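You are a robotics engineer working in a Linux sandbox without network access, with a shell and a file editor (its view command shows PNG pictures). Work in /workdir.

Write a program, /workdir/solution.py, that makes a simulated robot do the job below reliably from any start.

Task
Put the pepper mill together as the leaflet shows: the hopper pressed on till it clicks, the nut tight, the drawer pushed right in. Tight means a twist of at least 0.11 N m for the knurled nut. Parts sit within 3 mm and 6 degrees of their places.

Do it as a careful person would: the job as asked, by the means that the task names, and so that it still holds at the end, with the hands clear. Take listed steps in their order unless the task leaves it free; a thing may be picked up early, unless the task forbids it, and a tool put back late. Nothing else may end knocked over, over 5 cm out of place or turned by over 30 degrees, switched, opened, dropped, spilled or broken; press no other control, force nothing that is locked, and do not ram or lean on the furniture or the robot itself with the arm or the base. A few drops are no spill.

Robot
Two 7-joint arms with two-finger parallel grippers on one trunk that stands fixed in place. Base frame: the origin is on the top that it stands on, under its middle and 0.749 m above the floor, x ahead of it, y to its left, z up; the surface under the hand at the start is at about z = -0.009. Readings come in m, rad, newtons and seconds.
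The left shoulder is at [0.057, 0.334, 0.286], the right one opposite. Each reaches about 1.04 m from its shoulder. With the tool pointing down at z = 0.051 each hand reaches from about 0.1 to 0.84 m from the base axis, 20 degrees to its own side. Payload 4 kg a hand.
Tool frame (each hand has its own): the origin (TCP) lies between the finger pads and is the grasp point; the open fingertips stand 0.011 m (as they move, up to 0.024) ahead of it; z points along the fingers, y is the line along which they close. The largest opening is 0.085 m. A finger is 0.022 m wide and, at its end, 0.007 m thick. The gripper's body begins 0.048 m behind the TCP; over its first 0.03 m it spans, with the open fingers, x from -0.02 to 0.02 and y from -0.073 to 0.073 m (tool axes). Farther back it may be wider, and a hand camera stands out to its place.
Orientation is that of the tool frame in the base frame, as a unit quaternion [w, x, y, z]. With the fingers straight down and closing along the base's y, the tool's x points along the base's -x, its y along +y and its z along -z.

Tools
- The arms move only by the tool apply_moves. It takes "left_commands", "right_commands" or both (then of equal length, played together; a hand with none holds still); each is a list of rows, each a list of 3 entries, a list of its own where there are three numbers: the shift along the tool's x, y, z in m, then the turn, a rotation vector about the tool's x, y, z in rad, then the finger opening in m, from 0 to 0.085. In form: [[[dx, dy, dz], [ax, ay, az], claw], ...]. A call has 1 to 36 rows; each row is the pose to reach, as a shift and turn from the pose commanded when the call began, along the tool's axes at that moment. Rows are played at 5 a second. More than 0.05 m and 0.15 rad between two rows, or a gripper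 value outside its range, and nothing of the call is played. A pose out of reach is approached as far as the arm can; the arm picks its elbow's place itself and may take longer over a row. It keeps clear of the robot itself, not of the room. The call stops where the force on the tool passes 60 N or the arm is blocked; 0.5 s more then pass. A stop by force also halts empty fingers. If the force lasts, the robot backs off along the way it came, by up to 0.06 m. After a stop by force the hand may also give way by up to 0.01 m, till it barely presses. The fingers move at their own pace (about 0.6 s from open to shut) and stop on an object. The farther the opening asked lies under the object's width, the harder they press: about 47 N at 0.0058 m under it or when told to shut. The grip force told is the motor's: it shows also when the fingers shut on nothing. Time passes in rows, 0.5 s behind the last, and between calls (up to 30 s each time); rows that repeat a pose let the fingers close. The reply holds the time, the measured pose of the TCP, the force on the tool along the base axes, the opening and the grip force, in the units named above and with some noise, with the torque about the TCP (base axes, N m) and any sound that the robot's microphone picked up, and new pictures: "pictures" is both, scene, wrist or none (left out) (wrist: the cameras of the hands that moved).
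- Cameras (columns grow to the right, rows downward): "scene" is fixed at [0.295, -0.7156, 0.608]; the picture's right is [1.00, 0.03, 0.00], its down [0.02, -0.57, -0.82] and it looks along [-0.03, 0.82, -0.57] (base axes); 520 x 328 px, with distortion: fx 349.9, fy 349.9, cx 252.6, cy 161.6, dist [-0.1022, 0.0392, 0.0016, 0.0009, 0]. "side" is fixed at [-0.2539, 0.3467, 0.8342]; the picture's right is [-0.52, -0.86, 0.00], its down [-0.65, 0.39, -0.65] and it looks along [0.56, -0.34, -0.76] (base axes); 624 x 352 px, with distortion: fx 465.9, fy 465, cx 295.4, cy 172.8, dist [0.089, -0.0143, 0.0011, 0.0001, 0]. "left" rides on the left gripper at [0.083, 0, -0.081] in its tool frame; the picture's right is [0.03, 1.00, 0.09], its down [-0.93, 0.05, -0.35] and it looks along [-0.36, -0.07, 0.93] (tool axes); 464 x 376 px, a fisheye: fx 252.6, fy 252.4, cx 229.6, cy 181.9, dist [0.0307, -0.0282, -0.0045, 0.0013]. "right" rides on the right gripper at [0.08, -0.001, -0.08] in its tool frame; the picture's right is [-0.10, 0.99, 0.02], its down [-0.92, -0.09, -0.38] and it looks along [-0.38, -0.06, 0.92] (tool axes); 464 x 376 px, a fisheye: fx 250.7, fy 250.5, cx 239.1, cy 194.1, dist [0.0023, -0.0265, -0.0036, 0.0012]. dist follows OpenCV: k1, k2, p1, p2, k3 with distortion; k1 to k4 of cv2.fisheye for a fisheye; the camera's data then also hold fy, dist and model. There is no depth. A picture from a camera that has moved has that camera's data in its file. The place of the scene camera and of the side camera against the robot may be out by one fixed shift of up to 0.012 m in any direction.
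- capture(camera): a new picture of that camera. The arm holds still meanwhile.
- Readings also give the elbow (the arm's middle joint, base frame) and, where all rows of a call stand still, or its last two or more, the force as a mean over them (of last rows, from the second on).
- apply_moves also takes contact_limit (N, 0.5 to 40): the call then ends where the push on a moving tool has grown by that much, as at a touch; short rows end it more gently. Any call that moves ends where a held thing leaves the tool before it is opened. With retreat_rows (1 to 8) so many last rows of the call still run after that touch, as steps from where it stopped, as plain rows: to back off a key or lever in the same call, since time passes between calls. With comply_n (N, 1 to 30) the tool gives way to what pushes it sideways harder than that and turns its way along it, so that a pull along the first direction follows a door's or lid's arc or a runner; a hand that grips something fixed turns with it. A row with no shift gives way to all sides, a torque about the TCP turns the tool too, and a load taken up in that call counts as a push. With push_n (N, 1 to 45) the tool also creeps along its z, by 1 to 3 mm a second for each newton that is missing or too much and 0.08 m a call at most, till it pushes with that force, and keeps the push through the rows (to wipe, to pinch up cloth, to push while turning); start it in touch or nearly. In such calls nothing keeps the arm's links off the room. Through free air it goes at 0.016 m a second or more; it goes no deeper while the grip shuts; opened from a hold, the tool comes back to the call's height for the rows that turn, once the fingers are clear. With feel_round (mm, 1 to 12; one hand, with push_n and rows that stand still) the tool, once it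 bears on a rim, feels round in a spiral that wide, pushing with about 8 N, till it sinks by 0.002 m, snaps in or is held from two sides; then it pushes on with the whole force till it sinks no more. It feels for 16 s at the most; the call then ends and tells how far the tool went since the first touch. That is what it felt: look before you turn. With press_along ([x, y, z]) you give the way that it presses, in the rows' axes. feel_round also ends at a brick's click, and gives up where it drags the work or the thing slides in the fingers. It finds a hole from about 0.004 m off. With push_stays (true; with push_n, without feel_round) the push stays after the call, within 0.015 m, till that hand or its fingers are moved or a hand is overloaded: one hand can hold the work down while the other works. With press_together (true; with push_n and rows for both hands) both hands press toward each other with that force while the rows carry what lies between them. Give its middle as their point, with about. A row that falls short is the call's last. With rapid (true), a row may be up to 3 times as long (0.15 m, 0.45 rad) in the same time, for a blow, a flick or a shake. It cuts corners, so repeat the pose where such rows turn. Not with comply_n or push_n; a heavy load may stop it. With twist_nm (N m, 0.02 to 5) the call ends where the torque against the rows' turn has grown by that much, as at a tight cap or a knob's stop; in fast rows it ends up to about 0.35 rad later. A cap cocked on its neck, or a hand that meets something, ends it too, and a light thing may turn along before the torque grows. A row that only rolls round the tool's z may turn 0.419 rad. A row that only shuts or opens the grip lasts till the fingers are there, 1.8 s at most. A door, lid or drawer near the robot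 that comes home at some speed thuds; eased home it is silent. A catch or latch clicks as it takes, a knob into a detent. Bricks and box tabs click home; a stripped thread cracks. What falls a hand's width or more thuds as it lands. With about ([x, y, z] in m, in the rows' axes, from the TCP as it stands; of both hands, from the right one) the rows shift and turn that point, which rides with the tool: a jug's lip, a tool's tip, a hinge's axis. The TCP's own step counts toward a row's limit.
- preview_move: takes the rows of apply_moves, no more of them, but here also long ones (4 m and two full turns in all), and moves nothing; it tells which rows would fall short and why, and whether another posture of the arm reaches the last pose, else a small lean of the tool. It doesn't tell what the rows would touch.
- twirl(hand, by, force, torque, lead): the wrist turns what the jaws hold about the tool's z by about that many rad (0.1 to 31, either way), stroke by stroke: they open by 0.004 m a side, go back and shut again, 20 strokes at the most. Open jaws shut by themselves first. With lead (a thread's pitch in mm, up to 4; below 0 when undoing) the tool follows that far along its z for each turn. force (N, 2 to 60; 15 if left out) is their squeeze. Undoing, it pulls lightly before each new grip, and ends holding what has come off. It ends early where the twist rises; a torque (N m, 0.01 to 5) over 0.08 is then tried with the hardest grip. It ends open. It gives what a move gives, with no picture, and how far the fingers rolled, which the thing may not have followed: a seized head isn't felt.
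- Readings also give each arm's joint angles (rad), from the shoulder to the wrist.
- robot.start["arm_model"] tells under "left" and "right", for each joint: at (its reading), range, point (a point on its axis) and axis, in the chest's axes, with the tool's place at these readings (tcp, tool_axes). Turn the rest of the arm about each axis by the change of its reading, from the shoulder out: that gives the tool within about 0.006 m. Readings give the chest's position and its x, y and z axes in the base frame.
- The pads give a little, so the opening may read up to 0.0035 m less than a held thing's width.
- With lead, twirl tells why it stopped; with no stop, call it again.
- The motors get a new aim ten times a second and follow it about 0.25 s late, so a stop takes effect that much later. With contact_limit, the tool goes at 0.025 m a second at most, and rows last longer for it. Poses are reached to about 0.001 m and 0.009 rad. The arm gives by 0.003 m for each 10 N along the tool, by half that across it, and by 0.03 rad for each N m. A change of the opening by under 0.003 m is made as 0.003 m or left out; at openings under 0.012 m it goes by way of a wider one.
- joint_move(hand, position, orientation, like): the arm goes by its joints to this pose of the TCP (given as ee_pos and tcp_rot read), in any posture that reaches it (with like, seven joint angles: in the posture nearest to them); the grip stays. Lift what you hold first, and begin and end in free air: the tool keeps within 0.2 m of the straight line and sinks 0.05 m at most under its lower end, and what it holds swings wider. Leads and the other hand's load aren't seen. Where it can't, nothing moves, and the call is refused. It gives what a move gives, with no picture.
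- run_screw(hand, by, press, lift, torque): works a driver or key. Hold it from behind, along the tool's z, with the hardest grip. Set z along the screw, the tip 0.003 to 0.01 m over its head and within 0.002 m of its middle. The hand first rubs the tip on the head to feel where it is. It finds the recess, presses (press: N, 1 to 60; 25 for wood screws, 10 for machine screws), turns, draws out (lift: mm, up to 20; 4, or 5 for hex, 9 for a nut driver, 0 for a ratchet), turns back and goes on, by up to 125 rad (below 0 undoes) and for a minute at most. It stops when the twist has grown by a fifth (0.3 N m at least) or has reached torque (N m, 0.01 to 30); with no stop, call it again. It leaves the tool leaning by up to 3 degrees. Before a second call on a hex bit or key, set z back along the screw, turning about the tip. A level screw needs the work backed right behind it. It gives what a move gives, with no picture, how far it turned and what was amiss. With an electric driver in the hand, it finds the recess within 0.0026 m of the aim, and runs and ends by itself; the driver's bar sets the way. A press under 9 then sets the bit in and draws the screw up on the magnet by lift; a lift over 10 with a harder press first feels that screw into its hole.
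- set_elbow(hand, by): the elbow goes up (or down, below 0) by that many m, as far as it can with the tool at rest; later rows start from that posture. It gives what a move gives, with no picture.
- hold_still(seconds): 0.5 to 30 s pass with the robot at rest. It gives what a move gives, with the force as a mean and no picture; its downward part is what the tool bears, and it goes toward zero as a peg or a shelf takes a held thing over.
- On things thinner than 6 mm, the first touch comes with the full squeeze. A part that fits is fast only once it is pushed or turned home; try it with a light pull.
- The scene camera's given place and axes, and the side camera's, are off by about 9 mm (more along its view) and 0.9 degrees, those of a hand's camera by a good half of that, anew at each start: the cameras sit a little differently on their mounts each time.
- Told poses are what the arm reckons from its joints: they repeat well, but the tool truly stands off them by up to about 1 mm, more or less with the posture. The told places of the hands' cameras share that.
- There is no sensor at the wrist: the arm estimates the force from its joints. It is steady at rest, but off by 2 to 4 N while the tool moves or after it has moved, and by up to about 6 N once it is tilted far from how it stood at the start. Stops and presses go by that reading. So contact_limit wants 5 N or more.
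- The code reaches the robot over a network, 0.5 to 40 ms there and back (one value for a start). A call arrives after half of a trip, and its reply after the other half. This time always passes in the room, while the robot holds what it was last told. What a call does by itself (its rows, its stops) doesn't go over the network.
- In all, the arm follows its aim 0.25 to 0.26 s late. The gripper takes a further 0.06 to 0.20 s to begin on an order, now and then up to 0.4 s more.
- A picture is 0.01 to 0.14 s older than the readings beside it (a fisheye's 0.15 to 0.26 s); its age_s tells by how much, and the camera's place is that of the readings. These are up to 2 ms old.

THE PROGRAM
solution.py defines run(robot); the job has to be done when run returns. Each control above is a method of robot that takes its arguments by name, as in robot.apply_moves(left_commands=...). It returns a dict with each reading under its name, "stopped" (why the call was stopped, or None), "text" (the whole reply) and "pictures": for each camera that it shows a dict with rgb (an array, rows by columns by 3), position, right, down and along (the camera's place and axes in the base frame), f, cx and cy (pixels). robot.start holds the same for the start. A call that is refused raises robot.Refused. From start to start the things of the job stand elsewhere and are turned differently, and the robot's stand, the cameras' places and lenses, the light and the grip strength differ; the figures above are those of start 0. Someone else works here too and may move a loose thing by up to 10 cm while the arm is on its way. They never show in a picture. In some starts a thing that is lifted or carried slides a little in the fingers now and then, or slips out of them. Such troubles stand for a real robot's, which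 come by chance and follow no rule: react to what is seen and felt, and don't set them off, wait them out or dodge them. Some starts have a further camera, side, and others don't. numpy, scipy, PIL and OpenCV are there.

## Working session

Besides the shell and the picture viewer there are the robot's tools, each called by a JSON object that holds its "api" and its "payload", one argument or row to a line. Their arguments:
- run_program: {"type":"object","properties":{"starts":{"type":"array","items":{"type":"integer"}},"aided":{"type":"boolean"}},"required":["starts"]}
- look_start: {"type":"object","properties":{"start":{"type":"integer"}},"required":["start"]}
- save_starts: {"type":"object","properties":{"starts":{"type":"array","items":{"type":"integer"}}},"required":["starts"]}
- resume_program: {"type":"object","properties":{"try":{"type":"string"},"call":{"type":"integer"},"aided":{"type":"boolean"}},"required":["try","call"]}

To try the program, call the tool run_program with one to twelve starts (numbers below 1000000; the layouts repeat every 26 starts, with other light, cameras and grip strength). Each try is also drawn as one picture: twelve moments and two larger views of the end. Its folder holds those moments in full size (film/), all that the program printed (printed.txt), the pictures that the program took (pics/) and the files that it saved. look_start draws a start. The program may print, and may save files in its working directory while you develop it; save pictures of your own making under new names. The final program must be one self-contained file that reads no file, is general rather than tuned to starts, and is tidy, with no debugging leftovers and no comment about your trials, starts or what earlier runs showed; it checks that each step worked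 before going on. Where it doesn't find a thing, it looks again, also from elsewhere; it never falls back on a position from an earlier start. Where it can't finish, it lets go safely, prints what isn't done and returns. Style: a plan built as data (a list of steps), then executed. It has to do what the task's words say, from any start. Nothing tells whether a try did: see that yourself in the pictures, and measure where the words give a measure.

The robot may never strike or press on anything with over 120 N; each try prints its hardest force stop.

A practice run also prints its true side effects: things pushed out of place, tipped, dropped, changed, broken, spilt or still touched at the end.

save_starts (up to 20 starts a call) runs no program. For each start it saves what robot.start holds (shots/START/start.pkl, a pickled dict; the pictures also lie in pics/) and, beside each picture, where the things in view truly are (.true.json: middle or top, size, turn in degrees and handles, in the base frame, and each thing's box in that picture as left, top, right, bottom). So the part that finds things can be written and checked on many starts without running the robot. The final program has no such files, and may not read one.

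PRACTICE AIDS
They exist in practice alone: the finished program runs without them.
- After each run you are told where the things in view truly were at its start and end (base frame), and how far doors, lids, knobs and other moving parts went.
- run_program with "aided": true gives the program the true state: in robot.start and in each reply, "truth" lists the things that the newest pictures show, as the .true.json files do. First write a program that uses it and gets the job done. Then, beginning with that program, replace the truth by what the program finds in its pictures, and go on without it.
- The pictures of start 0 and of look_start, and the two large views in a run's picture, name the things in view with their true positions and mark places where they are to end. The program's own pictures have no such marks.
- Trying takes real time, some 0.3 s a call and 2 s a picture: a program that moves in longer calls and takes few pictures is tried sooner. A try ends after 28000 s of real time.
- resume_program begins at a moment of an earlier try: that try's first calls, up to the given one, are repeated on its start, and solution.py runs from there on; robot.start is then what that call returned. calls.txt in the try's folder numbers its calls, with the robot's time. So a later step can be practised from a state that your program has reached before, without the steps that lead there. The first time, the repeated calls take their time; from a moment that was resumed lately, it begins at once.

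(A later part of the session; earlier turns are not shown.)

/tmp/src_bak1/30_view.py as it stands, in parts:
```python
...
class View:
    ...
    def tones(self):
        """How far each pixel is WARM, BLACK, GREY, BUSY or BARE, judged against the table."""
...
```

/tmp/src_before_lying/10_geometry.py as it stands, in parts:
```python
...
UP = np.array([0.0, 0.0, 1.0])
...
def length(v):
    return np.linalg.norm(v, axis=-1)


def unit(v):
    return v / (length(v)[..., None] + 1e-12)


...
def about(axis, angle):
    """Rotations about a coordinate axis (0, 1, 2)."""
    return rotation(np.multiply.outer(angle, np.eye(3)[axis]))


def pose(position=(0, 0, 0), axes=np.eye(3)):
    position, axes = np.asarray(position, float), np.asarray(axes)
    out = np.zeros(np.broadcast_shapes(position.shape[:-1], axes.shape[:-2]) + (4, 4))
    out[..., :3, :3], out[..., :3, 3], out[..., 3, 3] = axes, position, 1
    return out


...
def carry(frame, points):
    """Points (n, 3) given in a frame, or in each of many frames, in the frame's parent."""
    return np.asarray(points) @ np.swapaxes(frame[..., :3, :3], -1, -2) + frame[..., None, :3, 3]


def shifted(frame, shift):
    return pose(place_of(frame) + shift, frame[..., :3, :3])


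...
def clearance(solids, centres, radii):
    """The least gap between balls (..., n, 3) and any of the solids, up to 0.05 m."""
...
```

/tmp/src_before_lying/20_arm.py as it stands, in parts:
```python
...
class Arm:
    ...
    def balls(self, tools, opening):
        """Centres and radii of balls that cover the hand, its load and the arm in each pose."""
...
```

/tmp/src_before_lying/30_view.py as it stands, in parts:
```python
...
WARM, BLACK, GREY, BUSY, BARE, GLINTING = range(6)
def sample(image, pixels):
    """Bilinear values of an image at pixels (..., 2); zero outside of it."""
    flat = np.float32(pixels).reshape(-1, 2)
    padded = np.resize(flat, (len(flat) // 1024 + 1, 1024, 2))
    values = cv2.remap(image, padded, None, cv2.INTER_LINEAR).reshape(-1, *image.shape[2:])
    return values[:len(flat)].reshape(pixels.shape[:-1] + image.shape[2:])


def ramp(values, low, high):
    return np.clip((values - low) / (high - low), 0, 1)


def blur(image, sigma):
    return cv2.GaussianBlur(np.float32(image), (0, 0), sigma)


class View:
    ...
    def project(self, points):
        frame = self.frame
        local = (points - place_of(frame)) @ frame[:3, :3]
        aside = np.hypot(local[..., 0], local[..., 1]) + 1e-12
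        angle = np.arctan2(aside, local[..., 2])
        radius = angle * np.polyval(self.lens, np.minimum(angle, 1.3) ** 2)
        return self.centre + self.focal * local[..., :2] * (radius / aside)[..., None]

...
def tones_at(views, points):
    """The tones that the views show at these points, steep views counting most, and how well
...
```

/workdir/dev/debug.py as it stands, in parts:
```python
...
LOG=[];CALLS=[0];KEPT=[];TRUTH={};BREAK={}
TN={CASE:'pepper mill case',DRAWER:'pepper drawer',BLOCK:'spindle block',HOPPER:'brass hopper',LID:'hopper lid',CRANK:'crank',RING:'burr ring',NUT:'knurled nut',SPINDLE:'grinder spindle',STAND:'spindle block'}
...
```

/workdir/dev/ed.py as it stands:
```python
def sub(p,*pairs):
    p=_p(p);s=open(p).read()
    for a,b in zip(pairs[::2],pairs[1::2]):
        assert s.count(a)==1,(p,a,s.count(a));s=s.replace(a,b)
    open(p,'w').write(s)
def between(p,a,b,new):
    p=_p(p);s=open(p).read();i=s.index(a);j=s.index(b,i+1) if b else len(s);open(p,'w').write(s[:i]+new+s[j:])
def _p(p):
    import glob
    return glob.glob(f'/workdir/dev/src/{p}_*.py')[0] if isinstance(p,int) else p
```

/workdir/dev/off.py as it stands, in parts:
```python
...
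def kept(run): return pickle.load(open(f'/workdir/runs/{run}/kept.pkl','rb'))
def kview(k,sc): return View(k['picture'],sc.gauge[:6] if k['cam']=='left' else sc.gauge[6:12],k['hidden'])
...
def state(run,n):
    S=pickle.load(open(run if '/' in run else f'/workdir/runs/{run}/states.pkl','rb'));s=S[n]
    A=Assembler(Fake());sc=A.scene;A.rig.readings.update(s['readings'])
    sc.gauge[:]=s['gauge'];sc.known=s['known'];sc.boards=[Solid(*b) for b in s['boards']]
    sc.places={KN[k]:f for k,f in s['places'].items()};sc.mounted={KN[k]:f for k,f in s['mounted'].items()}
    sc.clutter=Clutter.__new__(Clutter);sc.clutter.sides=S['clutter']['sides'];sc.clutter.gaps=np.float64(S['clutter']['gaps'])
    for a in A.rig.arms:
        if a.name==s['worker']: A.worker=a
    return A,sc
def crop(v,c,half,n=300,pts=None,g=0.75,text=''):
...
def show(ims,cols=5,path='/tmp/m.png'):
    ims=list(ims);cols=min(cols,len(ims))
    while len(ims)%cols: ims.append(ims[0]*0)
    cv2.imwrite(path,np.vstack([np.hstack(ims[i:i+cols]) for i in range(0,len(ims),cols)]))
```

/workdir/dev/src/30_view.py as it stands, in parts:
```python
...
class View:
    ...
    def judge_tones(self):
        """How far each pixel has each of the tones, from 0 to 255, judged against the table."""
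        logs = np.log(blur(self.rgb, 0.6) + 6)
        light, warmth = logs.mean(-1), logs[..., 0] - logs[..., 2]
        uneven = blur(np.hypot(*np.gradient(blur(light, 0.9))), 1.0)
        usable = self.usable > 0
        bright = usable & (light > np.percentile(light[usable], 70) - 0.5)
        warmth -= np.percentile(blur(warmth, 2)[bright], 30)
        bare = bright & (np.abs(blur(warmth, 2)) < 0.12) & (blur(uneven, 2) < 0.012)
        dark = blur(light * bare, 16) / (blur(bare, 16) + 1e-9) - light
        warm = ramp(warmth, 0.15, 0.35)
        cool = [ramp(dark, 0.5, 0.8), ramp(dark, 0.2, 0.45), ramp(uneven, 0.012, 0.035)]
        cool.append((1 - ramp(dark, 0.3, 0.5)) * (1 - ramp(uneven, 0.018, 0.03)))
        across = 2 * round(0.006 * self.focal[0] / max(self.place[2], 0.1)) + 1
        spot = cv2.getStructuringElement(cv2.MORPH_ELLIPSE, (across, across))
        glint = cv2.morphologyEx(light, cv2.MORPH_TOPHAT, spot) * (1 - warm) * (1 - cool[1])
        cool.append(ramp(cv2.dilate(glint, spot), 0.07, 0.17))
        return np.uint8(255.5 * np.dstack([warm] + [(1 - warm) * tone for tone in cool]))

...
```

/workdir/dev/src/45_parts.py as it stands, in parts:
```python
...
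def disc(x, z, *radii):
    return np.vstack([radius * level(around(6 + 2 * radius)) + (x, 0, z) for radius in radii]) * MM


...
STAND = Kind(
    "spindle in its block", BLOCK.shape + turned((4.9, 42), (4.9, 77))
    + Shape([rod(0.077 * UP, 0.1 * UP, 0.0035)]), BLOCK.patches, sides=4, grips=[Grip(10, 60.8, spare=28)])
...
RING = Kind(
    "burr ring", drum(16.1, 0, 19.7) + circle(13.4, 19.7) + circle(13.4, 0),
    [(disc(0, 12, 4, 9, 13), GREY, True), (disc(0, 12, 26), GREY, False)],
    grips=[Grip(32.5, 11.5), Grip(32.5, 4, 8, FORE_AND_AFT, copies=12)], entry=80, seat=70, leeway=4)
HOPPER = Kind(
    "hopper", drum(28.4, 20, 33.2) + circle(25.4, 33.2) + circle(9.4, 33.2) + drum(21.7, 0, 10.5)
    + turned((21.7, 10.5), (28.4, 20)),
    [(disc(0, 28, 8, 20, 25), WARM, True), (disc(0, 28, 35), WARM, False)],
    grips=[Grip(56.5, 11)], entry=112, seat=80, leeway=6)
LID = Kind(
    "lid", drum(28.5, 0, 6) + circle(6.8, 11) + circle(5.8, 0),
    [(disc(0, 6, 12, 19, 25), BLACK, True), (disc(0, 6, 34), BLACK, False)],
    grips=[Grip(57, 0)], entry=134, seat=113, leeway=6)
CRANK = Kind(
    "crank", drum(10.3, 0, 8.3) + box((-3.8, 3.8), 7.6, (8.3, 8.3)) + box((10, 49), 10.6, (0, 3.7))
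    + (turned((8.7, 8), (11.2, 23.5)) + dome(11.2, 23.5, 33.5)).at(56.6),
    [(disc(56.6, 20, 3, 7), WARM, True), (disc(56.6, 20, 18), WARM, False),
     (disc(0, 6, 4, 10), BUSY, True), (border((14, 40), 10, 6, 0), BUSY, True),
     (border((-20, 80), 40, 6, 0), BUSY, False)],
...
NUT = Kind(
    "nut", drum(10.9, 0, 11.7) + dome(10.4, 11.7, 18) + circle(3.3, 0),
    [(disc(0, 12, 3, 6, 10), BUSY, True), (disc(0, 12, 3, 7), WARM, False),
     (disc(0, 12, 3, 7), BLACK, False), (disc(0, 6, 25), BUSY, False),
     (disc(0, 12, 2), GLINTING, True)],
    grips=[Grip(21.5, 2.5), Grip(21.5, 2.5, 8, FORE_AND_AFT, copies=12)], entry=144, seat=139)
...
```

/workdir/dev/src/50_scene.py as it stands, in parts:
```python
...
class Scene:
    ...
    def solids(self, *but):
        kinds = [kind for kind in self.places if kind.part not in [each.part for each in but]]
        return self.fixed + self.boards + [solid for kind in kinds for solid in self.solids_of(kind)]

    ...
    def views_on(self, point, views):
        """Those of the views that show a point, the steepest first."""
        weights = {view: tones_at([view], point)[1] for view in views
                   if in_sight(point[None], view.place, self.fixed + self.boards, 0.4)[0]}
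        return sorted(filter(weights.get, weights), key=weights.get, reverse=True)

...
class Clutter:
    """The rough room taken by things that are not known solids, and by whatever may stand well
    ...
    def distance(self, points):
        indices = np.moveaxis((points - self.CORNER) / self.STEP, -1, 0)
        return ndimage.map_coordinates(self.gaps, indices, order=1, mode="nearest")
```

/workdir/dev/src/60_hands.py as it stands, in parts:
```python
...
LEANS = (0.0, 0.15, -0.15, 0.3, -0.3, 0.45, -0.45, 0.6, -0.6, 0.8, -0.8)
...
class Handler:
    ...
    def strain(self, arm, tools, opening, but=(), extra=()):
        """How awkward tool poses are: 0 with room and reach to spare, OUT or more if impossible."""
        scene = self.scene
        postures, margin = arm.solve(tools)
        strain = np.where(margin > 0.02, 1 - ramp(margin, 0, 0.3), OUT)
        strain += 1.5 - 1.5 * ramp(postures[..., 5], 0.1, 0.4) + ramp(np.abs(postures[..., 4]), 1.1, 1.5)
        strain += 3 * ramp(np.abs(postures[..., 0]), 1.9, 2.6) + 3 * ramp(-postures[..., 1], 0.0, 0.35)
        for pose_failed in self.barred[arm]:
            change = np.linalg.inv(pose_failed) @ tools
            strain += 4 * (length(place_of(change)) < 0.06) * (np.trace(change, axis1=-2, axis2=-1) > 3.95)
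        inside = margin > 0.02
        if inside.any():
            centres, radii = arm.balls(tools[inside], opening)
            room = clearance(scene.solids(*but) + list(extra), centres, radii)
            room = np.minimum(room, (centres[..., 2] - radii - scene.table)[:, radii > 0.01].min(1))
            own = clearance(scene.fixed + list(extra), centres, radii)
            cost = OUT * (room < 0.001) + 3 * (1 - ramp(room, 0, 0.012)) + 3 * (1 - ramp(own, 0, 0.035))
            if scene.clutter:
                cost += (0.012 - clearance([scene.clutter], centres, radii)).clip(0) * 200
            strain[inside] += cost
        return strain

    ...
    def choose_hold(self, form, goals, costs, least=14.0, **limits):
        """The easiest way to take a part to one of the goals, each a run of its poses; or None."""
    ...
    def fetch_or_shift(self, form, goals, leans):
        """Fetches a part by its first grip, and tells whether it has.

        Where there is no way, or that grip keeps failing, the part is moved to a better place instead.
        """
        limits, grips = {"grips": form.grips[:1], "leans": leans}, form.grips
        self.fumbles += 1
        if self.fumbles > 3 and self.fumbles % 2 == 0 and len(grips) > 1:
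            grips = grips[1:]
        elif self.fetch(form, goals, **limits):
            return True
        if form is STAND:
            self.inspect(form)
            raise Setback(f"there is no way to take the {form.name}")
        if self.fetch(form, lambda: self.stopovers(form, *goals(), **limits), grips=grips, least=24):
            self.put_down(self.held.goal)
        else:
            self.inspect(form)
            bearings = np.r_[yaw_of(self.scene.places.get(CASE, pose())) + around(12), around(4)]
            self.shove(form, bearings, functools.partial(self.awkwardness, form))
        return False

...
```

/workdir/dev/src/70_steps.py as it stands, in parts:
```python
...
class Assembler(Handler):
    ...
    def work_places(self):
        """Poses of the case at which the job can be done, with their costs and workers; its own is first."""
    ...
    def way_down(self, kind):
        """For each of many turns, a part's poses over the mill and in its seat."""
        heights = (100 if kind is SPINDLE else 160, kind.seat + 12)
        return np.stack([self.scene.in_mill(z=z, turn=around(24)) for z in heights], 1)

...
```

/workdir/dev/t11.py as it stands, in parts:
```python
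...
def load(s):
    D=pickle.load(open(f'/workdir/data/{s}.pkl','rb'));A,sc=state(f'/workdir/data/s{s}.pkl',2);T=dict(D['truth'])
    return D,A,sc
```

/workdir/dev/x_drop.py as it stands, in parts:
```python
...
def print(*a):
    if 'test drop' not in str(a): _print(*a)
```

```bash
cd /workdir && ls shots | tr '\n' ' '; cat > /tmp/a.py <<'E'
exec(open('/workdir/dev/off.py').read())
import json
for f in glob.glob('/workdir/shots/21/pics/*scene*.true.json'):
    for t in json.load(open(f)): print(t)
A,sc=state('067_start99',9)
g=sc.clutter.gaps
h=(g<0).sum(-1)
i,j=int((0.371+.5)/.01),int((-0.419+1)/.01)
np.set_printoptions(linewidth=200)
print(h[i-10:i+11,j-10:j+14])
K=kept('067_start99')
for n in (74,):
    k=K[n];print(k['tool'],k['width'],k['places']['crank'])
    arm=A.rig.arms[1]
    for dz in (0,0.02,0.04,0.06):
        c,r=arm.balls(shifted(k['tool'],-dz*UP)[None],0.036)
        d=sc.clutter.distance(c[0])-r
        print(dz,d.min(),d.argmin(),c[0][d.argmin()],r[d.argmin()])
E
python /tmp/a.py 2>&1 | cut -c1-260
```

```text
0 1 10 11 12 13 14 15 16 17 18 19 2 20 21 22 23 24 25 26 27 28 29 3 4 5 52 53 6 7 8 9 time_s
things
[[ 0  0  0  0  0  0  0  0  0  0  0  0  2  4  6  0  0  0  0  0  0  0  0  0]
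 [ 0  0  0  2  4  4  0  0  0  0  0  0  0  0  0  0  0  0  0  0  0  0  0  0]
 [ 0  0  0  0  4  6  0  0  0  0  0  0  0  0  0  0  0  0  0  0  0  0  0  0]
 [10  0  0  0  0  0  0  0  0  0  0  0  2  2  0  0  0  0  0  0  0  0  0  0]
 [14 14  0  0  0  0  0  0  0  0  0  0  2  6  4  0  0  0  0  0  0  0  0  0]
 [14 14 14  0  0  0  0  0  0  0  0  0  2  4  8  0  0  0  0  0  0  0  0  0]
 [14 14 14 14  0  0  0  0  0  0  0  0  0  0  0  0  0  0  0  0  0  0  0  0]
 [14 14 14 14  0  0  0  0  0  0  0  0  0  0  0  0  0  0  0  0  0  0  0  0]
 [14 14 14 14  0  0  0  4  0  0  0 10  0  0  0  0  0  0  0  0  0  0  0  0]
 [14 14 14  0  0  0  2  0  0  0  0  4  8  0  0  0  0  0  0  0  0  0  0  0]
 [14 14 14  0  0  0  0  0  0  0  0  4  0  0  0  0  0  0  0  0  0  0  0  0]
 [14 14  0  0  0  0  0  0  0  0  2  6  0  2  0  0  0  0  0  0  0  0  0  0]
 [ 0  0  0  0  0  0  0  0  0  2 10  4  0  0  0  0  0  0  0  0  0  0  0  0]
 [ 0  0  0  0  0  0  0  0  0  0  0  0  0  0  0  0  0  0  0  0  0  0  0  0]
 [ 0  0  0  0  0  0  0  0  0  0  0  0  0  0  0  0  0  0  0  0  0  0  0  0]
 [ 0  0  0  0  0  0  0  0  0  0  0  0  0  0  0  0  0  0  0  0  0  0  0  0]
 [ 0  0  0  0  0  0  0  0  0  0  0  0  0  0  0  0  0  0  0  0  0  0  0  0]
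 [ 0  0  0  0  0  0  0  0  0  0  0  0  0  0  0  0  0  0  0  0  0  0  0  0]
 [ 0  0  0  0  0  0  0  0  0  0  0  0  0  0  0  0  0  0  0  0  0  0  0  0]
 [ 0  0  0  0  0  0  0  0  0  0  0  0  0  0  0  0  0  0  0  0  0  0  0  0]
 [ 0  0  0  0  0  0  0  0  0  0  0  0  0  0  0  0  0  0  0  0  0  0  0  0]]
[[-0.72  0.69 -0.    0.42]
 [ 0.69  0.72 -0.   -0.38]
 [ 0.   -0.   -1.    0.06]
 [ 0.    0.    0.    1.  ]] 0.0356 [[-0.72 -0.69 -0.    0.41]
 [ 0.69 -0.72  0.   -0.38]
 [-0.   -0.    1.   -0.01]
 [ 0.    0.    0.    1.  ]]
0 -0.00475967031600719 17 [ 0.39 -0.41  0.09] 0.016
0.02 -0.016861701232199378 18 [ 0.39 -0.41  0.09] 0.02
0.04 -0.01698322678676719 18 [ 0.39 -0.41  0.07] 0.02
0.06 -0.020871290597333687 18 [ 0.39 -0.41  0.05] 0.02
```

```bash
cd /workdir && ls runs/*/kept.pkl | sed 's/runs.//;s/.kept.pkl//' | tr '\n' ' '; df -h . | tail -1; python - <<'E'
import json,glob
for f in glob.glob('/workdir/shots/21/pics/*scene*.true.json'):
    for t in json.load(open(f))['things']: print({k:v for k,v in t.items() if k in('name','centre','size','top','middle','yaw')})
E
```

```text
022_start10 022_start9 023_start9 024_start0 024_start1 024_start2 024_start3 024_start4 024_start5 024_start6 024_start7 025_start0 026_start0 027_start11 027_start13 027_start16 027_start22 027_start24 027_start8 028_start10 028_start12 028_start15 028_start18 028_start19 028_start20 029_start1 029_start15 029_start4 029_start6 030_start1 031_start1 032_start1 033_start1 033_start9 034_start15 034_start24 034_start30 034_start31 034_start32 034_start4 034_start5 034_start6 035_start15 035_start33 035_start34 035_start35 036_start15 037_start15 038_start15 039_start33 039_start34 039_start35 039_start36 039_start37 039_start38 040_start33 040_start34 040_start35 040_start36 041_start33 041_start34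 041_start35 041_start36 042_start39 042_start40 042_start41 042_start42 042_start43 042_start44 043_start43 044_start39 044_start40 044_start41 044_start43 044_start44 044_start45 045_start48 045_start49 045_start50 045_start55 045_start56 045_start57 045_start58 045_start59 046_start55 047_start55 048_start59 049_start50 050_start46 050_start47 050_start51 050_start54 050_start60 050_start61 050_start62 050_start63 051_start63 052_start63 053_start64 053_start65 053_start66 053_start67 053_start68 053_start69 053_start70 053_start71 056_start69 057_start72 057_start73 057_start74 057_start75 057_start76 057_start77 057_start78 057_start79 058_start80 058_start81 058_start82 058_start83 058_start84 058_start85 058_start86 058_start87 058_start88 058_start89 060_start87 061_start87 062_start87 065_start69 066_start69 067_start90 067_start91 067_start92 067_start93 067_start94 067_start95 067_start96 067_start97 067_start98 067_start99 /dev/vda        252G   14G   68G  18% /
{'name': 'pepper mill case', 'centre': [0.117, -0.168, 0.033], 'size': [0.092, 0.092, 0.079], 'yaw': 110.0}
{'name': 'grinder spindle', 'centre': [0.175, -0.292, 0.045], 'size': [0.023, 0.023, 0.093], 'yaw': -2.0}
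{'name': 'burr ring', 'centre': [0.338, 0.005, 0.003], 'size': [0.033, 0.033, 0.019], 'yaw': -174.0}
{'name': 'hopper lid', 'centre': [0.259, -0.123, -0.001], 'size': [0.056, 0.056, 0.011], 'yaw': -178.0}
{'name': 'crank', 'centre': [0.355, -0.295, 0.01], 'size': [0.076, 0.021, 0.033], 'yaw': 172.0}
{'name': 'pepper drawer', 'centre': [0.16, -0.009, 0.011], 'size': [0.061, 0.088, 0.035], 'yaw': 34.0}
{'name': 'brass hopper', 'centre': [0.049, 0.171, 0.01], 'size': [0.056, 0.056, 0.033], 'yaw': -63.0}
{'name': 'knurled nut', 'centre': [0.318, -0.226, 0.002], 'size': [0.021, 0.021, 0.017], 'yaw': -19.0}
{'name': 'pepper mill leaflet', 'centre': [0.563, -0.054, 0.135], 'size': [0.447, 0.205, 0.282], 'yaw': -84.0}
{'name': 'wide pane', 'centre': [0.361, -0.53, 0.054], 'size': [0.114, 0.003, 0.108], 'yaw': -24.0}
{'name': 'pillar candle', 'centre': [0.372, -0.419, 0.029], 'size': [0.044, 0.044, 0.07], 'yaw': -87.0}
{'name': 'wide pane', 'centre': [0.344, -0.567, 0.054], 'size': [0.114, 0.003, 0.108], 'yaw': -24.0}
{'name': 'narrow pane', 'centre': [0.327, -0.604, 0.054], 'size': [0.075, 0.003, 0.108], 'yaw': -24.0}
{'name': 'brass finial', 'centre': [0.313, -0.392, 0.004], 'size': [0.017, 0.017, 0.02], 'yaw': -131.0}
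{'name': 'narrow pane', 'centre': [0.31, -0.641, 0.054], 'size': [0.075, 0.003, 0.108], 'yaw': -24.0}
{'name': 'brass finial', 'centre': [0.288, -0.478, 0.004], 'size': [0.017, 0.017, 0.02], 'yaw': -73.0}
```

{"api": "save_starts", "payload": {
  "starts": [80,81,82,83,84,85,86,87,88,89,90,91,92,93,94,95,96,97,98,99]
}}

```text
shots/80: start.pkl, pics/000_scene.true.json, pics/000_right.true.json, pics/000_left.true.json, pics/000_side.true.json
shots/81: start.pkl, pics/000_scene.true.json, pics/000_right.true.json, pics/000_left.true.json, pics/000_side.true.json
shots/82: start.pkl, pics/000_scene.true.json, pics/000_right.true.json, pics/000_left.true.json, pics/000_side.true.json
shots/83: start.pkl, pics/000_scene.true.json, pics/000_right.true.json, pics/000_left.true.json, pics/000_side.true.json
shots/84: start.pkl, pics/000_scene.true.json, pics/000_right.true.json, pics/000_left.true.json, pics/000_side.true.json
shots/85: start.pkl, pics/000_scene.true.json, pics/000_right.true.json, pics/000_left.true.json, pics/000_side.true.json
shots/86: start.pkl, pics/000_scene.true.json, pics/000_right.true.json, pics/000_left.true.json, pics/000_side.true.json
shots/87: start.pkl, pics/000_scene.true.json, pics/000_right.true.json, pics/000_left.true.json, pics/000_side.true.json
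shots/88: start.pkl, pics/000_scene.true.json, pics/000_right.true.json, pics/000_left.true.json, pics/000_side.true.json
shots/89: start.pkl, pics/000_scene.true.json, pics/000_right.true.json, pics/000_left.true.json, pics/000_side.true.json
shots/90: start.pkl, pics/000_scene.true.json, pics/000_right.true.json, pics/000_left.true.json, pics/000_side.true.json
shots/91: start.pkl, pics/000_scene.true.json, pics/000_right.true.json, pics/000_left.true.json, pics/000_side.true.json
shots/92: start.pkl, pics/000_scene.true.json, pics/000_right.true.json, pics/000_left.true.json, pics/000_side.true.json
shots/93: start.pkl, pics/000_scene.true.json, pics/000_right.true.json, pics/000_left.true.json, pics/000_side.true.json
shots/94: start.pkl, pics/000_scene.true.json, pics/000_right.true.json, pics/000_left.true.json, pics/000_side.true.json
shots/95: start.pkl, pics/000_scene.true.json, pics/000_right.true.json, pics/000_left.true.json, pics/000_side.true.json
shots/96: start.pkl, pics/000_scene.true.json, pics/000_right.true.json, pics/000_left.true.json, pics/000_side.true.json
shots/97: start.pkl, pics/000_scene.true.json, pics/000_right.true.json, pics/000_left.true.json, pics/000_side.true.json
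shots/98: start.pkl, pics/000_scene.true.json, pics/000_right.true.json, pics/000_left.true.json, pics/000_side.true.json
shots/99: start.pkl, pics/000_scene.true.json, pics/000_right.true.json, pics/000_left.true.json, pics/000_side.true.json
```

```bash
cd /workdir && cat > dev/clut.py <<'E'
exec(open('/workdir/dev/off.py').read())
import json
JOB=set(TN.values())
def truths(n):
    T={}
    for f in glob.glob(f'/workdir/shots/{n}/pics/*.true.json'):
        for t in json.load(open(f))['things']:
            if 'centre' in t: T[(t['name'],tuple(t['centre']))]=t
    return list(T.values())
RUNS=[f'058_start{n}' for n in range(80,90)]+[f'067_start{n}' for n in range(90,100)]
def survey(run):
    A,sc=state(run,2);S=pickle.load(open(f'/workdir/runs/{run}/states.pkl','rb'))
    views=[kview(k,sc) for k in kept(run) if k['call']<=S[1]['call']]
    return A,sc,views
def topmap(sc,views,clutter,n,px=330):
    xs=np.linspace(0.95,-0.15,px);ys=np.linspace(0.75,-0.75,int(px*1.5/1.1))
    P=np.stack(np.meshgrid(xs,ys,[sc.table],indexing='ij'),-1)[:,:,0]
    tot=0;w=0
    for v in views:
        u=v.project(P);k=sample(v.usable,u)*unit(v.place-P)[...,2].clip(0)**20;tot=tot+k[...,None]*sample(v.rgb,u);w=w+k
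    im=np.ascontiguousarray(np.uint8(tot/(w[...,None]+1e-12))[...,::-1])
    for z,col in ((0.02,(0,255,0)),(0.055,(255,0,0))):
        m=np.uint8(clutter.distance(P+z*UP)<0)
        cv2.drawContours(im,cv2.findContours(m,cv2.RETR_LIST,cv2.CHAIN_APPROX_NONE)[0],-1,col,1)
    for t in truths(n):
        if t['name'] in JOB: continue
        c=carry(pose(t['centre'],about(2,np.radians(t.get('yaw',0)))),np.array([[1,1,0],[1,-1,0],[-1,-1,0],[-1,1,0]])*np.array(t['size'])/2)
        cv2.polylines(im,[np.int32(np.c_[(0.75-c[:,1]),(0.95-c[:,0])]/1.1*px)],True,(0,0,255) if t['size'][2]>0.04 else (0,255,255),1)
    cv2.putText(im,str(n),(3,13),0,0.45,(0,0,255),1)
    return im
E
cat > /tmp/a.py <<'E'
exec(open('/workdir/dev/clut.py').read())
ims=[]
for run in RUNS[8:]:
    A,sc,views=survey(run);n=int(run[-2:])
    ims.append(topmap(sc,views,sc.clutter,n))
    print(n,[(t['name'],t['size'][2]) for t in truths(n) if t['name'] not in JOB and t['size'][2]>0.04][:12])
show(ims,3)
E
python /tmp/a.py 2>&1 | cut -c1-330
```

```text
88 [('pepper mill leaflet', 0.277), ('pillar candle', 0.066)]
89 [('pepper mill leaflet', 0.273), ('pillar candle', 0.066)]
90 [('pepper mill leaflet', 0.262), ('wide pane', 0.12), ('wide pane', 0.12), ('narrow pane', 0.12)]
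91 [('pepper mill leaflet', 0.272), ('pillar candle', 0.064), ('wide pane', 0.116), ('wide pane', 0.116)]
92 [('pepper mill leaflet', 0.25), ('pillar candle', 0.069), ('wide pane', 0.113), ('wide pane', 0.113)]
93 [('pepper mill leaflet', 0.25), ('pillar candle', 0.06)]
94 [('pepper mill leaflet', 0.286), ('pillar candle', 0.064)]
95 [('pepper mill leaflet', 0.261), ('pillar candle', 0.064), ('wide pane', 0.106)]
96 [('pepper mill leaflet', 0.261), ('pillar candle', 0.069), ('wide pane', 0.113), ('wide pane', 0.113), ('narrow pane', 0.113), ('narrow pane', 0.113)]
97 [('pepper mill leaflet', 0.255), ('pillar candle', 0.065), ('narrow pane', 0.104), ('wide pane', 0.104), ('narrow pane', 0.104), ('wide pane', 0.104)]
98 [('pepper mill leaflet', 0.285), ('pillar candle', 0.069), ('wide pane', 0.107)]
99 [('pepper mill leaflet', 0.282), ('wide pane', 0.108), ('wide pane', 0.108), ('narrow pane', 0.108), ('narrow pane', 0.108), ('pillar candle', 0.07)]
```

View /tmp/m.png

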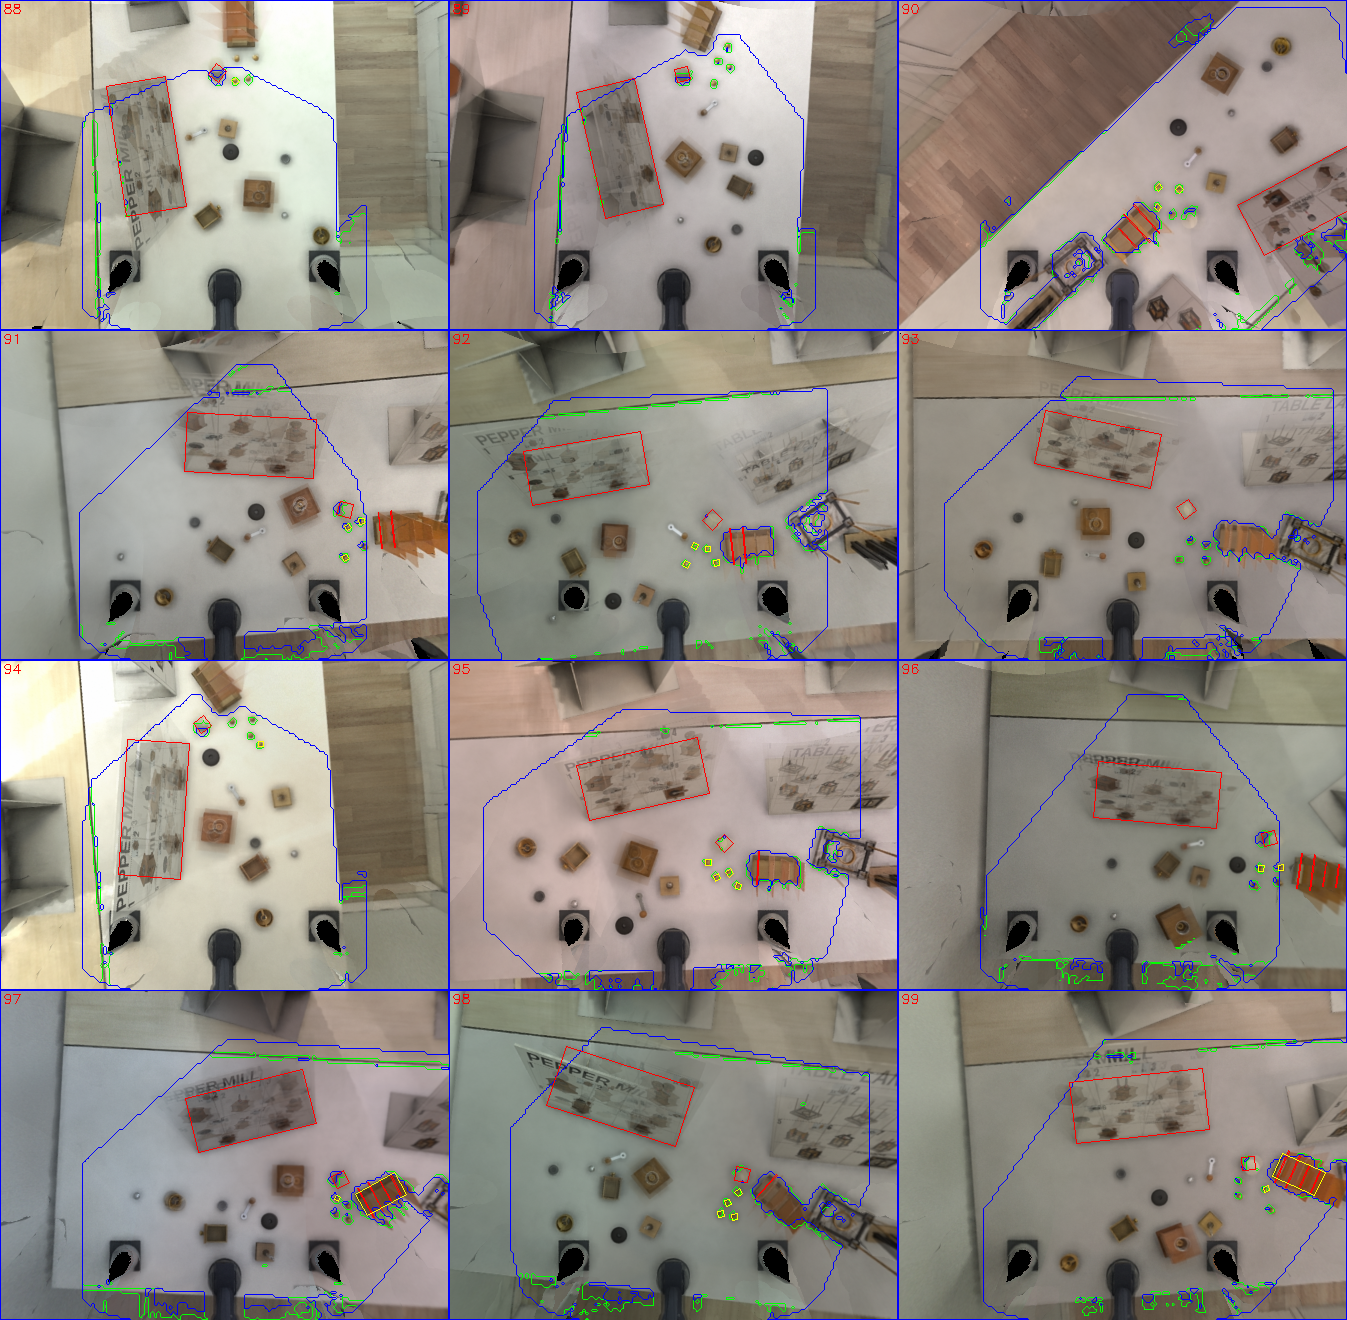

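```bash
cd /workdir && cat > /tmp/a.py <<'E'
exec(open('/workdir/dev/clut.py').read())
ims=[]
for run in RUNS[4:]:
    A,sc,views=survey(run);n=int(run[-2:])
    c=[t for t in truths(n) if 'candle' in t['name']]
    if not c: continue
    c=np.array(c[0]['centre'])
    vs=sc.views_on(c,views)
    out=[]
    for i,v in enumerate(vs[:3]):
        logs=np.log(blur(v.rgb,0.6)+6);w=blur(logs[...,0]-logs[...,2],1)
        bare=(v.tones[...,BARE]>200)*(v.usable>0)
        w2=w-blur(w*bare,25)/(blur(bare,25)+1e-9)
        top=sample(np.float32(w2),v.project(c+0.033*UP+disc(0,0,8,12))).mean()
        out.append((round(float(top),3),round(float(np.percentile(w2[bare],99)),3),round(float(tones_at([v],c)[1]),2)))
        if i==0:
            ims.append(crop(v,c,0.1,160,text=str(n)))
            v2=copy.copy(v);v2.rgb=np.uint8(np.dstack([ramp(w2,-0.05,0.2)*255]*3));v2.rgb[0,0]=255
            u=v.project(c);r=0.1/length(c-v.place)*v.focal[0];k=80/r
            ims.append(cv2.warpAffine(v2.rgb,np.array([[k,0,80-k*u[0]],[0,k,80-k*u[1]]]),(160,160)))
    print(n,out)
show(ims,8)
E
python /tmp/a.py 2>&1 | cut -c1-330
```

```text
84 [(0.071, 0.052, 0.71), (0.069, 0.06, 0.56), (0.071, 0.034, 0.18)]
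85 [(0.07, 0.091, 0.81), (0.068, 0.067, 0.81), (0.063, 0.096, 0.48)]
86 [(0.048, 0.106, 0.96), (0.047, 0.107, 0.77), (0.04, 0.109, 0.57)]
87 [(0.076, 0.052, 0.51), (0.066, 0.046, 0.49), (0.078, 0.061, 0.44)]
88 [(0.087, 0.091, 0.59), (0.095, 0.022, 0.55), (0.09, 0.09, 0.39)]
89 [(0.103, 0.061, 0.57), (0.103, 0.037, 0.53), (0.111, 0.088, 0.44)]
91 [(0.107, 0.056, 0.84), (0.108, 0.06, 0.79), (0.043, 0.058, 0.49)]
92 [(0.105, 0.047, 0.94), (0.096, 0.106, 0.73), (0.101, 0.106, 0.6)]
93 [(0.125, 0.064, 0.94), (0.123, 0.084, 0.76), (0.127, 0.071, 0.74)]
94 [(0.044, 0.121, 0.55), (0.074, 0.053, 0.48), (0.05, 0.019, 0.43)]
95 [(0.157, 0.061, 0.87), (0.15, 0.049, 0.87), (0.156, 0.056, 0.61)]
96 [(0.076, 0.05, 0.63), (0.075, 0.087, 0.52), (0.065, 0.031, 0.15)]
97 [(0.093, 0.079, 0.8), (0.094, 0.082, 0.78), (0.051, 0.065, 0.46)]
98 [(0.11, 0.078, 0.97), (0.109, 0.064, 0.73), (0.106, 0.071, 0.71)]
99 [(0.101, 0.036, 0.83), (0.101, 0.096, 0.71), (0.103, 0.035, 0.24)]
```

View /tmp/m.png

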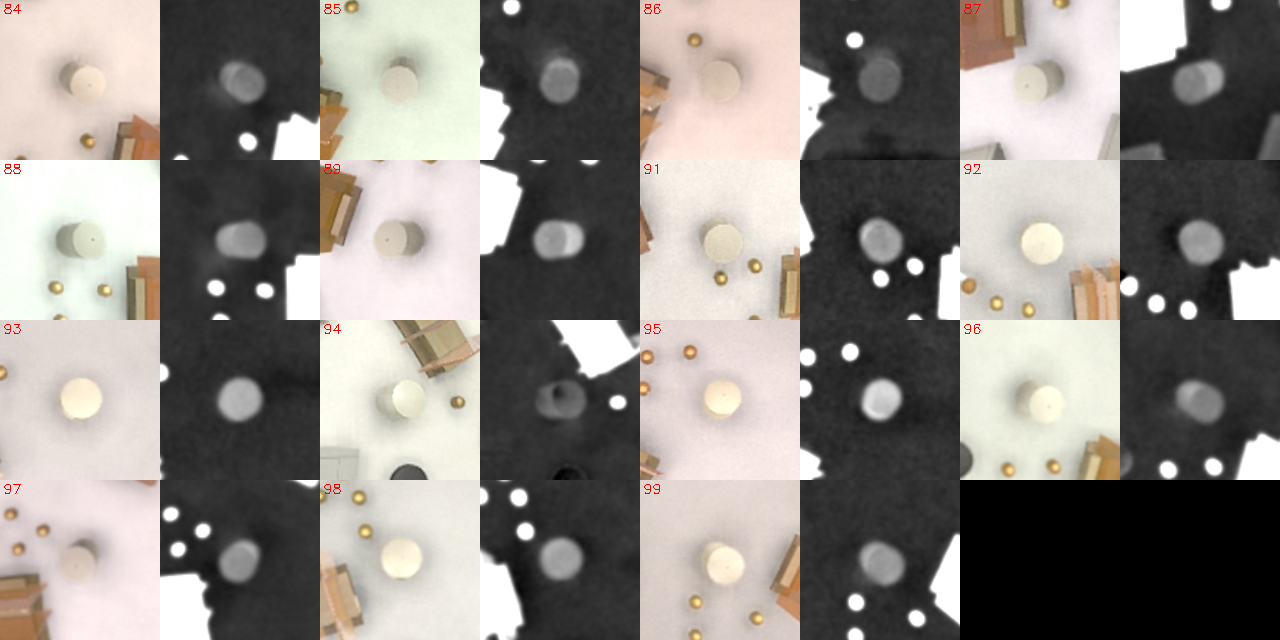

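```bash
cd /workdir && cp -r dev/src /tmp/src_067 && python - <<'E'
exec(open('dev/ed.py').read())
sub(30,'''        dark = blur(light * bare, 16) / (blur(bare, 16) + 1e-9) - light
''','''        dark = blur(light * bare, 16) / (blur(bare, 16) + 1e-9) - light
        tint = blur(warmth, 1.2) - blur(warmth * bare, 30) / (blur(bare, 30) + 1e-9)
''','''        cool.append((1 - ramp(dark, 0.3, 0.5)) * (1 - ramp(uneven, 0.018, 0.03)))
''','''        cool.append(ramp(dark, 0.5, 0.3) * ramp(uneven, 0.03, 0.018) * ramp(tint, 0.045, 0.02))
''')
E
cat > /tmp/a.py <<'E'
exec(open('/workdir/dev/clut.py').read())
ims=[]
for run in RUNS[5:7]+RUNS[10:]:
    A,sc,views=survey(run);n=int(run[-2:])
    ims.append(topmap(sc,views,Clutter(views,sc.table,sc.solids()),n))
show(ims,3)
E
python /tmp/a.py 2>&1 | cut -c1-330
```

```text
(no output)
```

View /tmp/m.png

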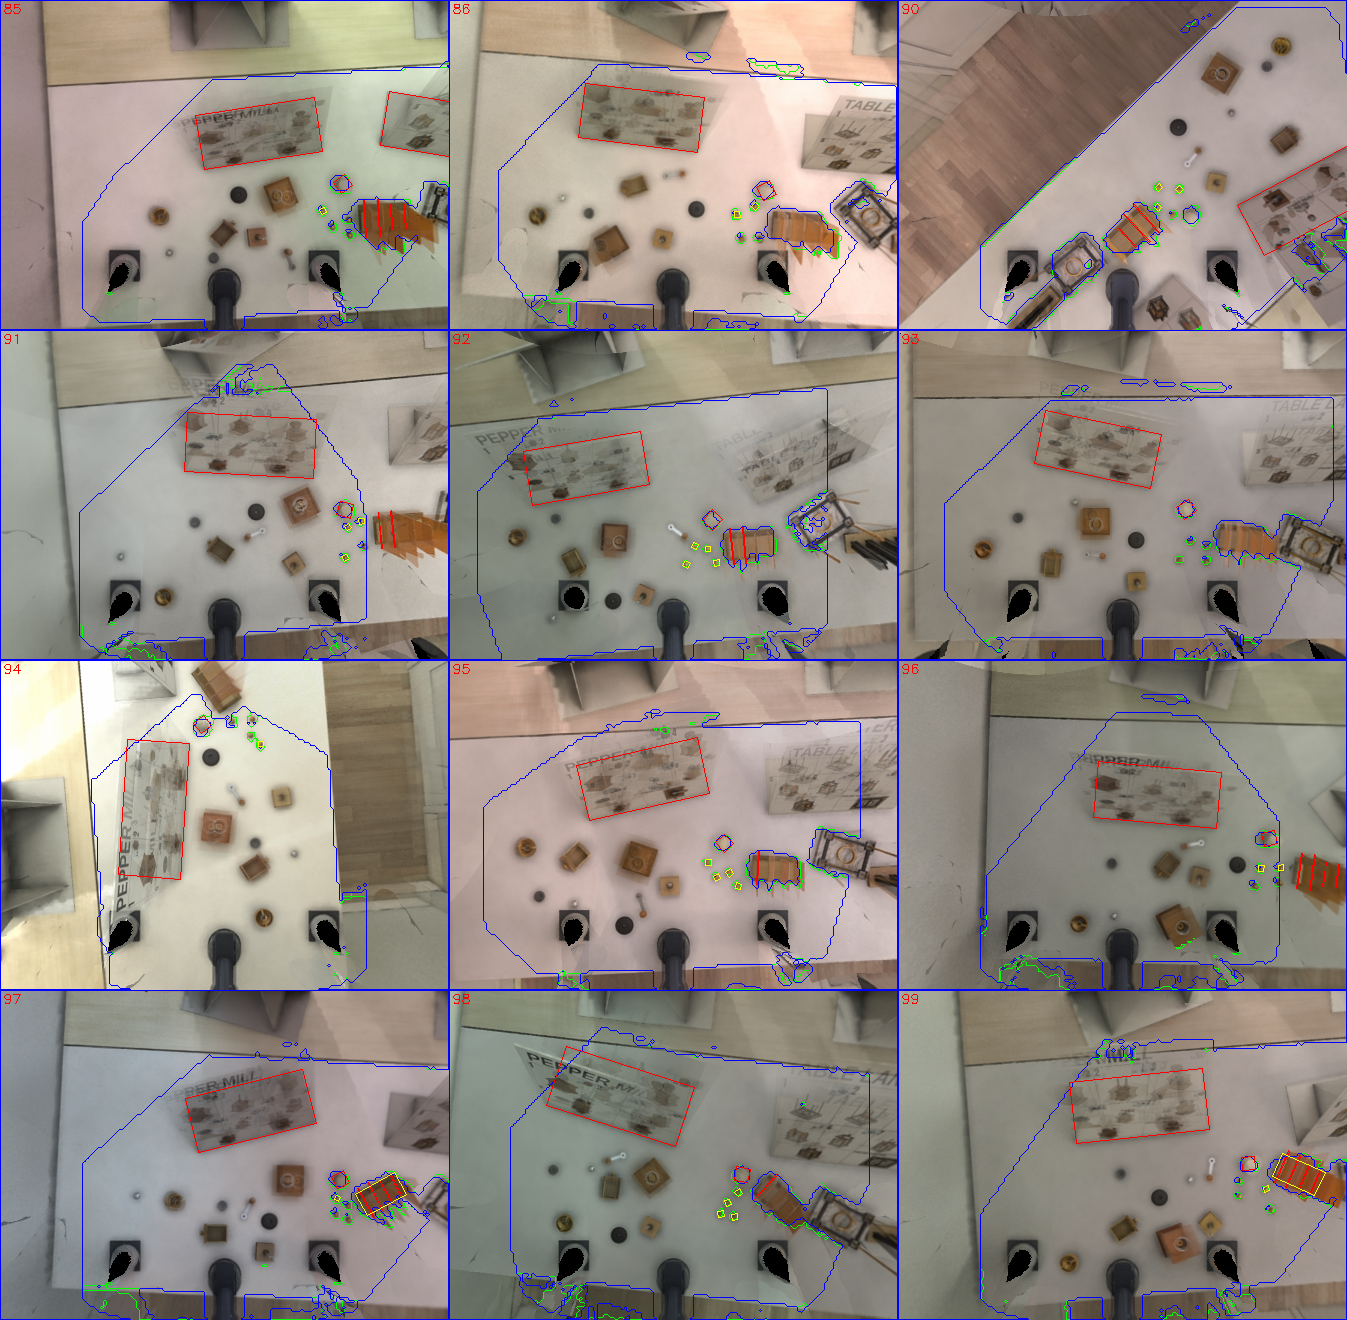

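```bash
cd /workdir && grep -n "def clearance" -A14 dev/src/10_geometry.py && python - <<'E'
exec(open('dev/ed.py').read())
sub(60,'''                cost += (0.012 - clearance([scene.clutter], centres, radii)).clip(0) * 200
''','''                gaps = scene.clutter.distance(centres) - radii
                cost += 200 * (0.012 - gaps.min(1)).clip(0)
                cost += 9 * (ramp(-gaps, 0.002, 0.01) * (centres[..., 2] < 0.14)).max(1)
''','grips=grips, least=24)','grips=grips, least=33)')
E
cat > /tmp/a.py <<'E'
exec(open('/workdir/dev/clut.py').read())
import re
for run in RUNS+[f'053_start{n}' for n in range(64,72)]+[f'057_start{n}' for n in range(72,80)]:
    A0,sc0,views=survey(run)
    C=Clutter(views,sc0.table,sc0.solids())
    S=pickle.load(open(f'/workdir/runs/{run}/states.pkl','rb'))
    k=[k for k in kept(run) if k['call']<S[3]['call']][-1]
    bare=tones_at([kview(k,sc0)],np.r_[k['tool'][:2,3],sc0.table]+disc(0,0,5,15,25))[0][:,BARE].mean()
    if 4 not in S: continue
    A,sc=state(run,4);out=[]
    for cl in (sc.clutter,C):
        sc.clutter=cl;row=[]
        for form in (STAND,RING,HOPPER,LID,CRANK,NUT):
            LOG.clear();A.choose_hold(form,A.way_down(form.part)[::2],0.0,grips=form.grips[:1],leans=LEANS if form is STAND else [0.0]);row.append(float(LOG[-1].split()[-1]))
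        row.append(A.work_places()[0][1]);out.append(np.round(row,1))
    old=[float(l.split()[-1]) for l in open(f'/workdir/runs/{run}/log.txt') if ' hold ' in l]
    print(run,round(bare,2),out[1],'' if np.allclose(*out,atol=0.5) else out[0],max(old))
E
python /tmp/a.py 2>&1 | cut -c1-330
```

```text
147:def clearance(solids, centres, radii):
148-    """The least gap between balls (..., n, 3) and any of the solids, up to 0.05 m."""
149-    points = centres.reshape(-1, 3)
150-    gaps, squares = np.ones(len(points)), (points * points).sum(1)
151-    for solid in solids:
152-        middle, reach = place_of(solid.frame), length(solid.half) + np.max(radii) + 0.05
153-        near = np.nonzero(squares - points @ (2 * middle) < reach ** 2 - middle @ middle)[0]
154-        if len(near):
155-            gaps[near] = np.minimum(gaps[near], solid.distance(points[near]))
156-    return (gaps.reshape(centres.shape[:-1]) - radii).min(-1).clip(None, 0.05)
058_start80 1.0 [ 0.   0.5  0.8  1.5 14.   0.5 -1.1]  14.0
058_start81 1.0 [ 0.4  0.   0.5  0.   2.6 14.  -1.2] [ 0.4  0.   0.5  0.   1.6 14.  -1.5] 14.0
058_start82 1.0 [ 0.5  0.  14.   5.   0.5  0.  -1.1]  14.0
058_start83 1.0 [ 3.3  0.5  0.   1.   0.5  0.  -1.1]  14.0
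058_start84 1.0 [ 0.   0.5  0.5 14.   4.4  0.  -0.2]  14.0
058_start85 1.0 [ 0.  14.   0.6  0.  14.   1.3 -1.2]  14.0
058_start86 1.0 [ 0.   0.  14.   0.8  0.  14.   0.6]  14.0
058_start87 1.0 [ 0.   0.   0.   0.   0.   0.2 -1.2]  14.0
058_start88 1.0 [ 0.   0.  14.   0.   0.   0.5 -1.1]  14.0
058_start89 1.0 [ 0.   0.5  0.5  0.2  0.   0.4 -1. ]  14.0
067_start90 1.0 [ 0.4  0.  14.   0.   0.3  0.   0.9]  14.0
067_start91 1.0 [ 1.   0.   2.5  0.3  1.7  3.7 -1.4]  4.04
067_start92 1.0 [ 0.   2.8  2.8  5.4  0.  14.  -1.4]  14.0
067_start93 1.0 [ 0.7  2.4 14.   0.5  2.1  0.  -1.1]  14.0
067_start94 0.99 [ 0.   0.1  0.5  0.   0.   0.5 -1.4]  2.79
067_start95 1.0 [ 0.  14.   1.3  0.   0.  14.  -1.5]  14.0
067_start96 1.0 [ 0.   0.   0.5 14.   0.  14.  -1.2]  14.0
067_start97 1.0 [0.  0.  0.5 0.  0.  0.5 0.4] [ 0.   0.   0.5  0.   0.   0.5 -1.2] 3.71
067_start98 1.0 [ 0.   1.5 14.   0.   0.   0.  -1.5]  24.0
067_start99 1.0 [ 3.5  0.   0.3  0.5  0.7  0.5 -0.8]  10.67
053_start64 1.0 [ 0.4  0.  14.   0.   0.3  0.   0.9]  14.0
053_start65 1.0 [0.4 0.3 3.6 0.  1.2 4.4 1.2] [ 0.4  0.3  3.6  0.   1.2  4.4 -1. ] 4.33
053_start66 1.0 [ 0.   2.9  2.8  5.1  0.  14.  -1.4]  15.8
053_start67 1.0 [ 0.6  2.3 14.   0.5  2.   0.  -1.1]  14.0
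053_start68 1.0 [ 0.   0.1  0.5  0.   0.   0.5 -1.4]  2.78
053_start70 1.0 [ 0.   0.   0.5 14.   0.  14.  -1.2]  14.0
053_start71 1.0 [ 0.   0.1  0.5  0.   0.   0.5 -0. ] [ 0.   0.1  0.5  0.   0.   0.5 -1.2] 3.67
057_start72 1.0 [ 0.   1.5 14.   0.   0.   0.  -1.4]  14.0
057_start73 1.0 [ 3.4  0.   0.2  0.5  0.7  0.5 -0.9]  4.57
057_start74 1.0 [ 0.   0.   1.   0.   1.   4.  -0.8]  4.52
057_start75 1.0 [ 0.  14.   0.5  0.2  0.   0.5 -1. ]  14.0
057_start76 1.0 [ 0.1  0.   0.   0.   0.5  0.  -1.1]  14.0
057_start77 1.0 [ 0.   0.  14.   0.   0.   0.  -0.8]  14.0
057_start78 1.0 [ 0.   0.5  0.5  0.   0.   4.4 -0.2]  4.67
057_start79 1.0 [ 0.3 14.   0.   0.   7.7  0.7 -0.4]  14.0
```

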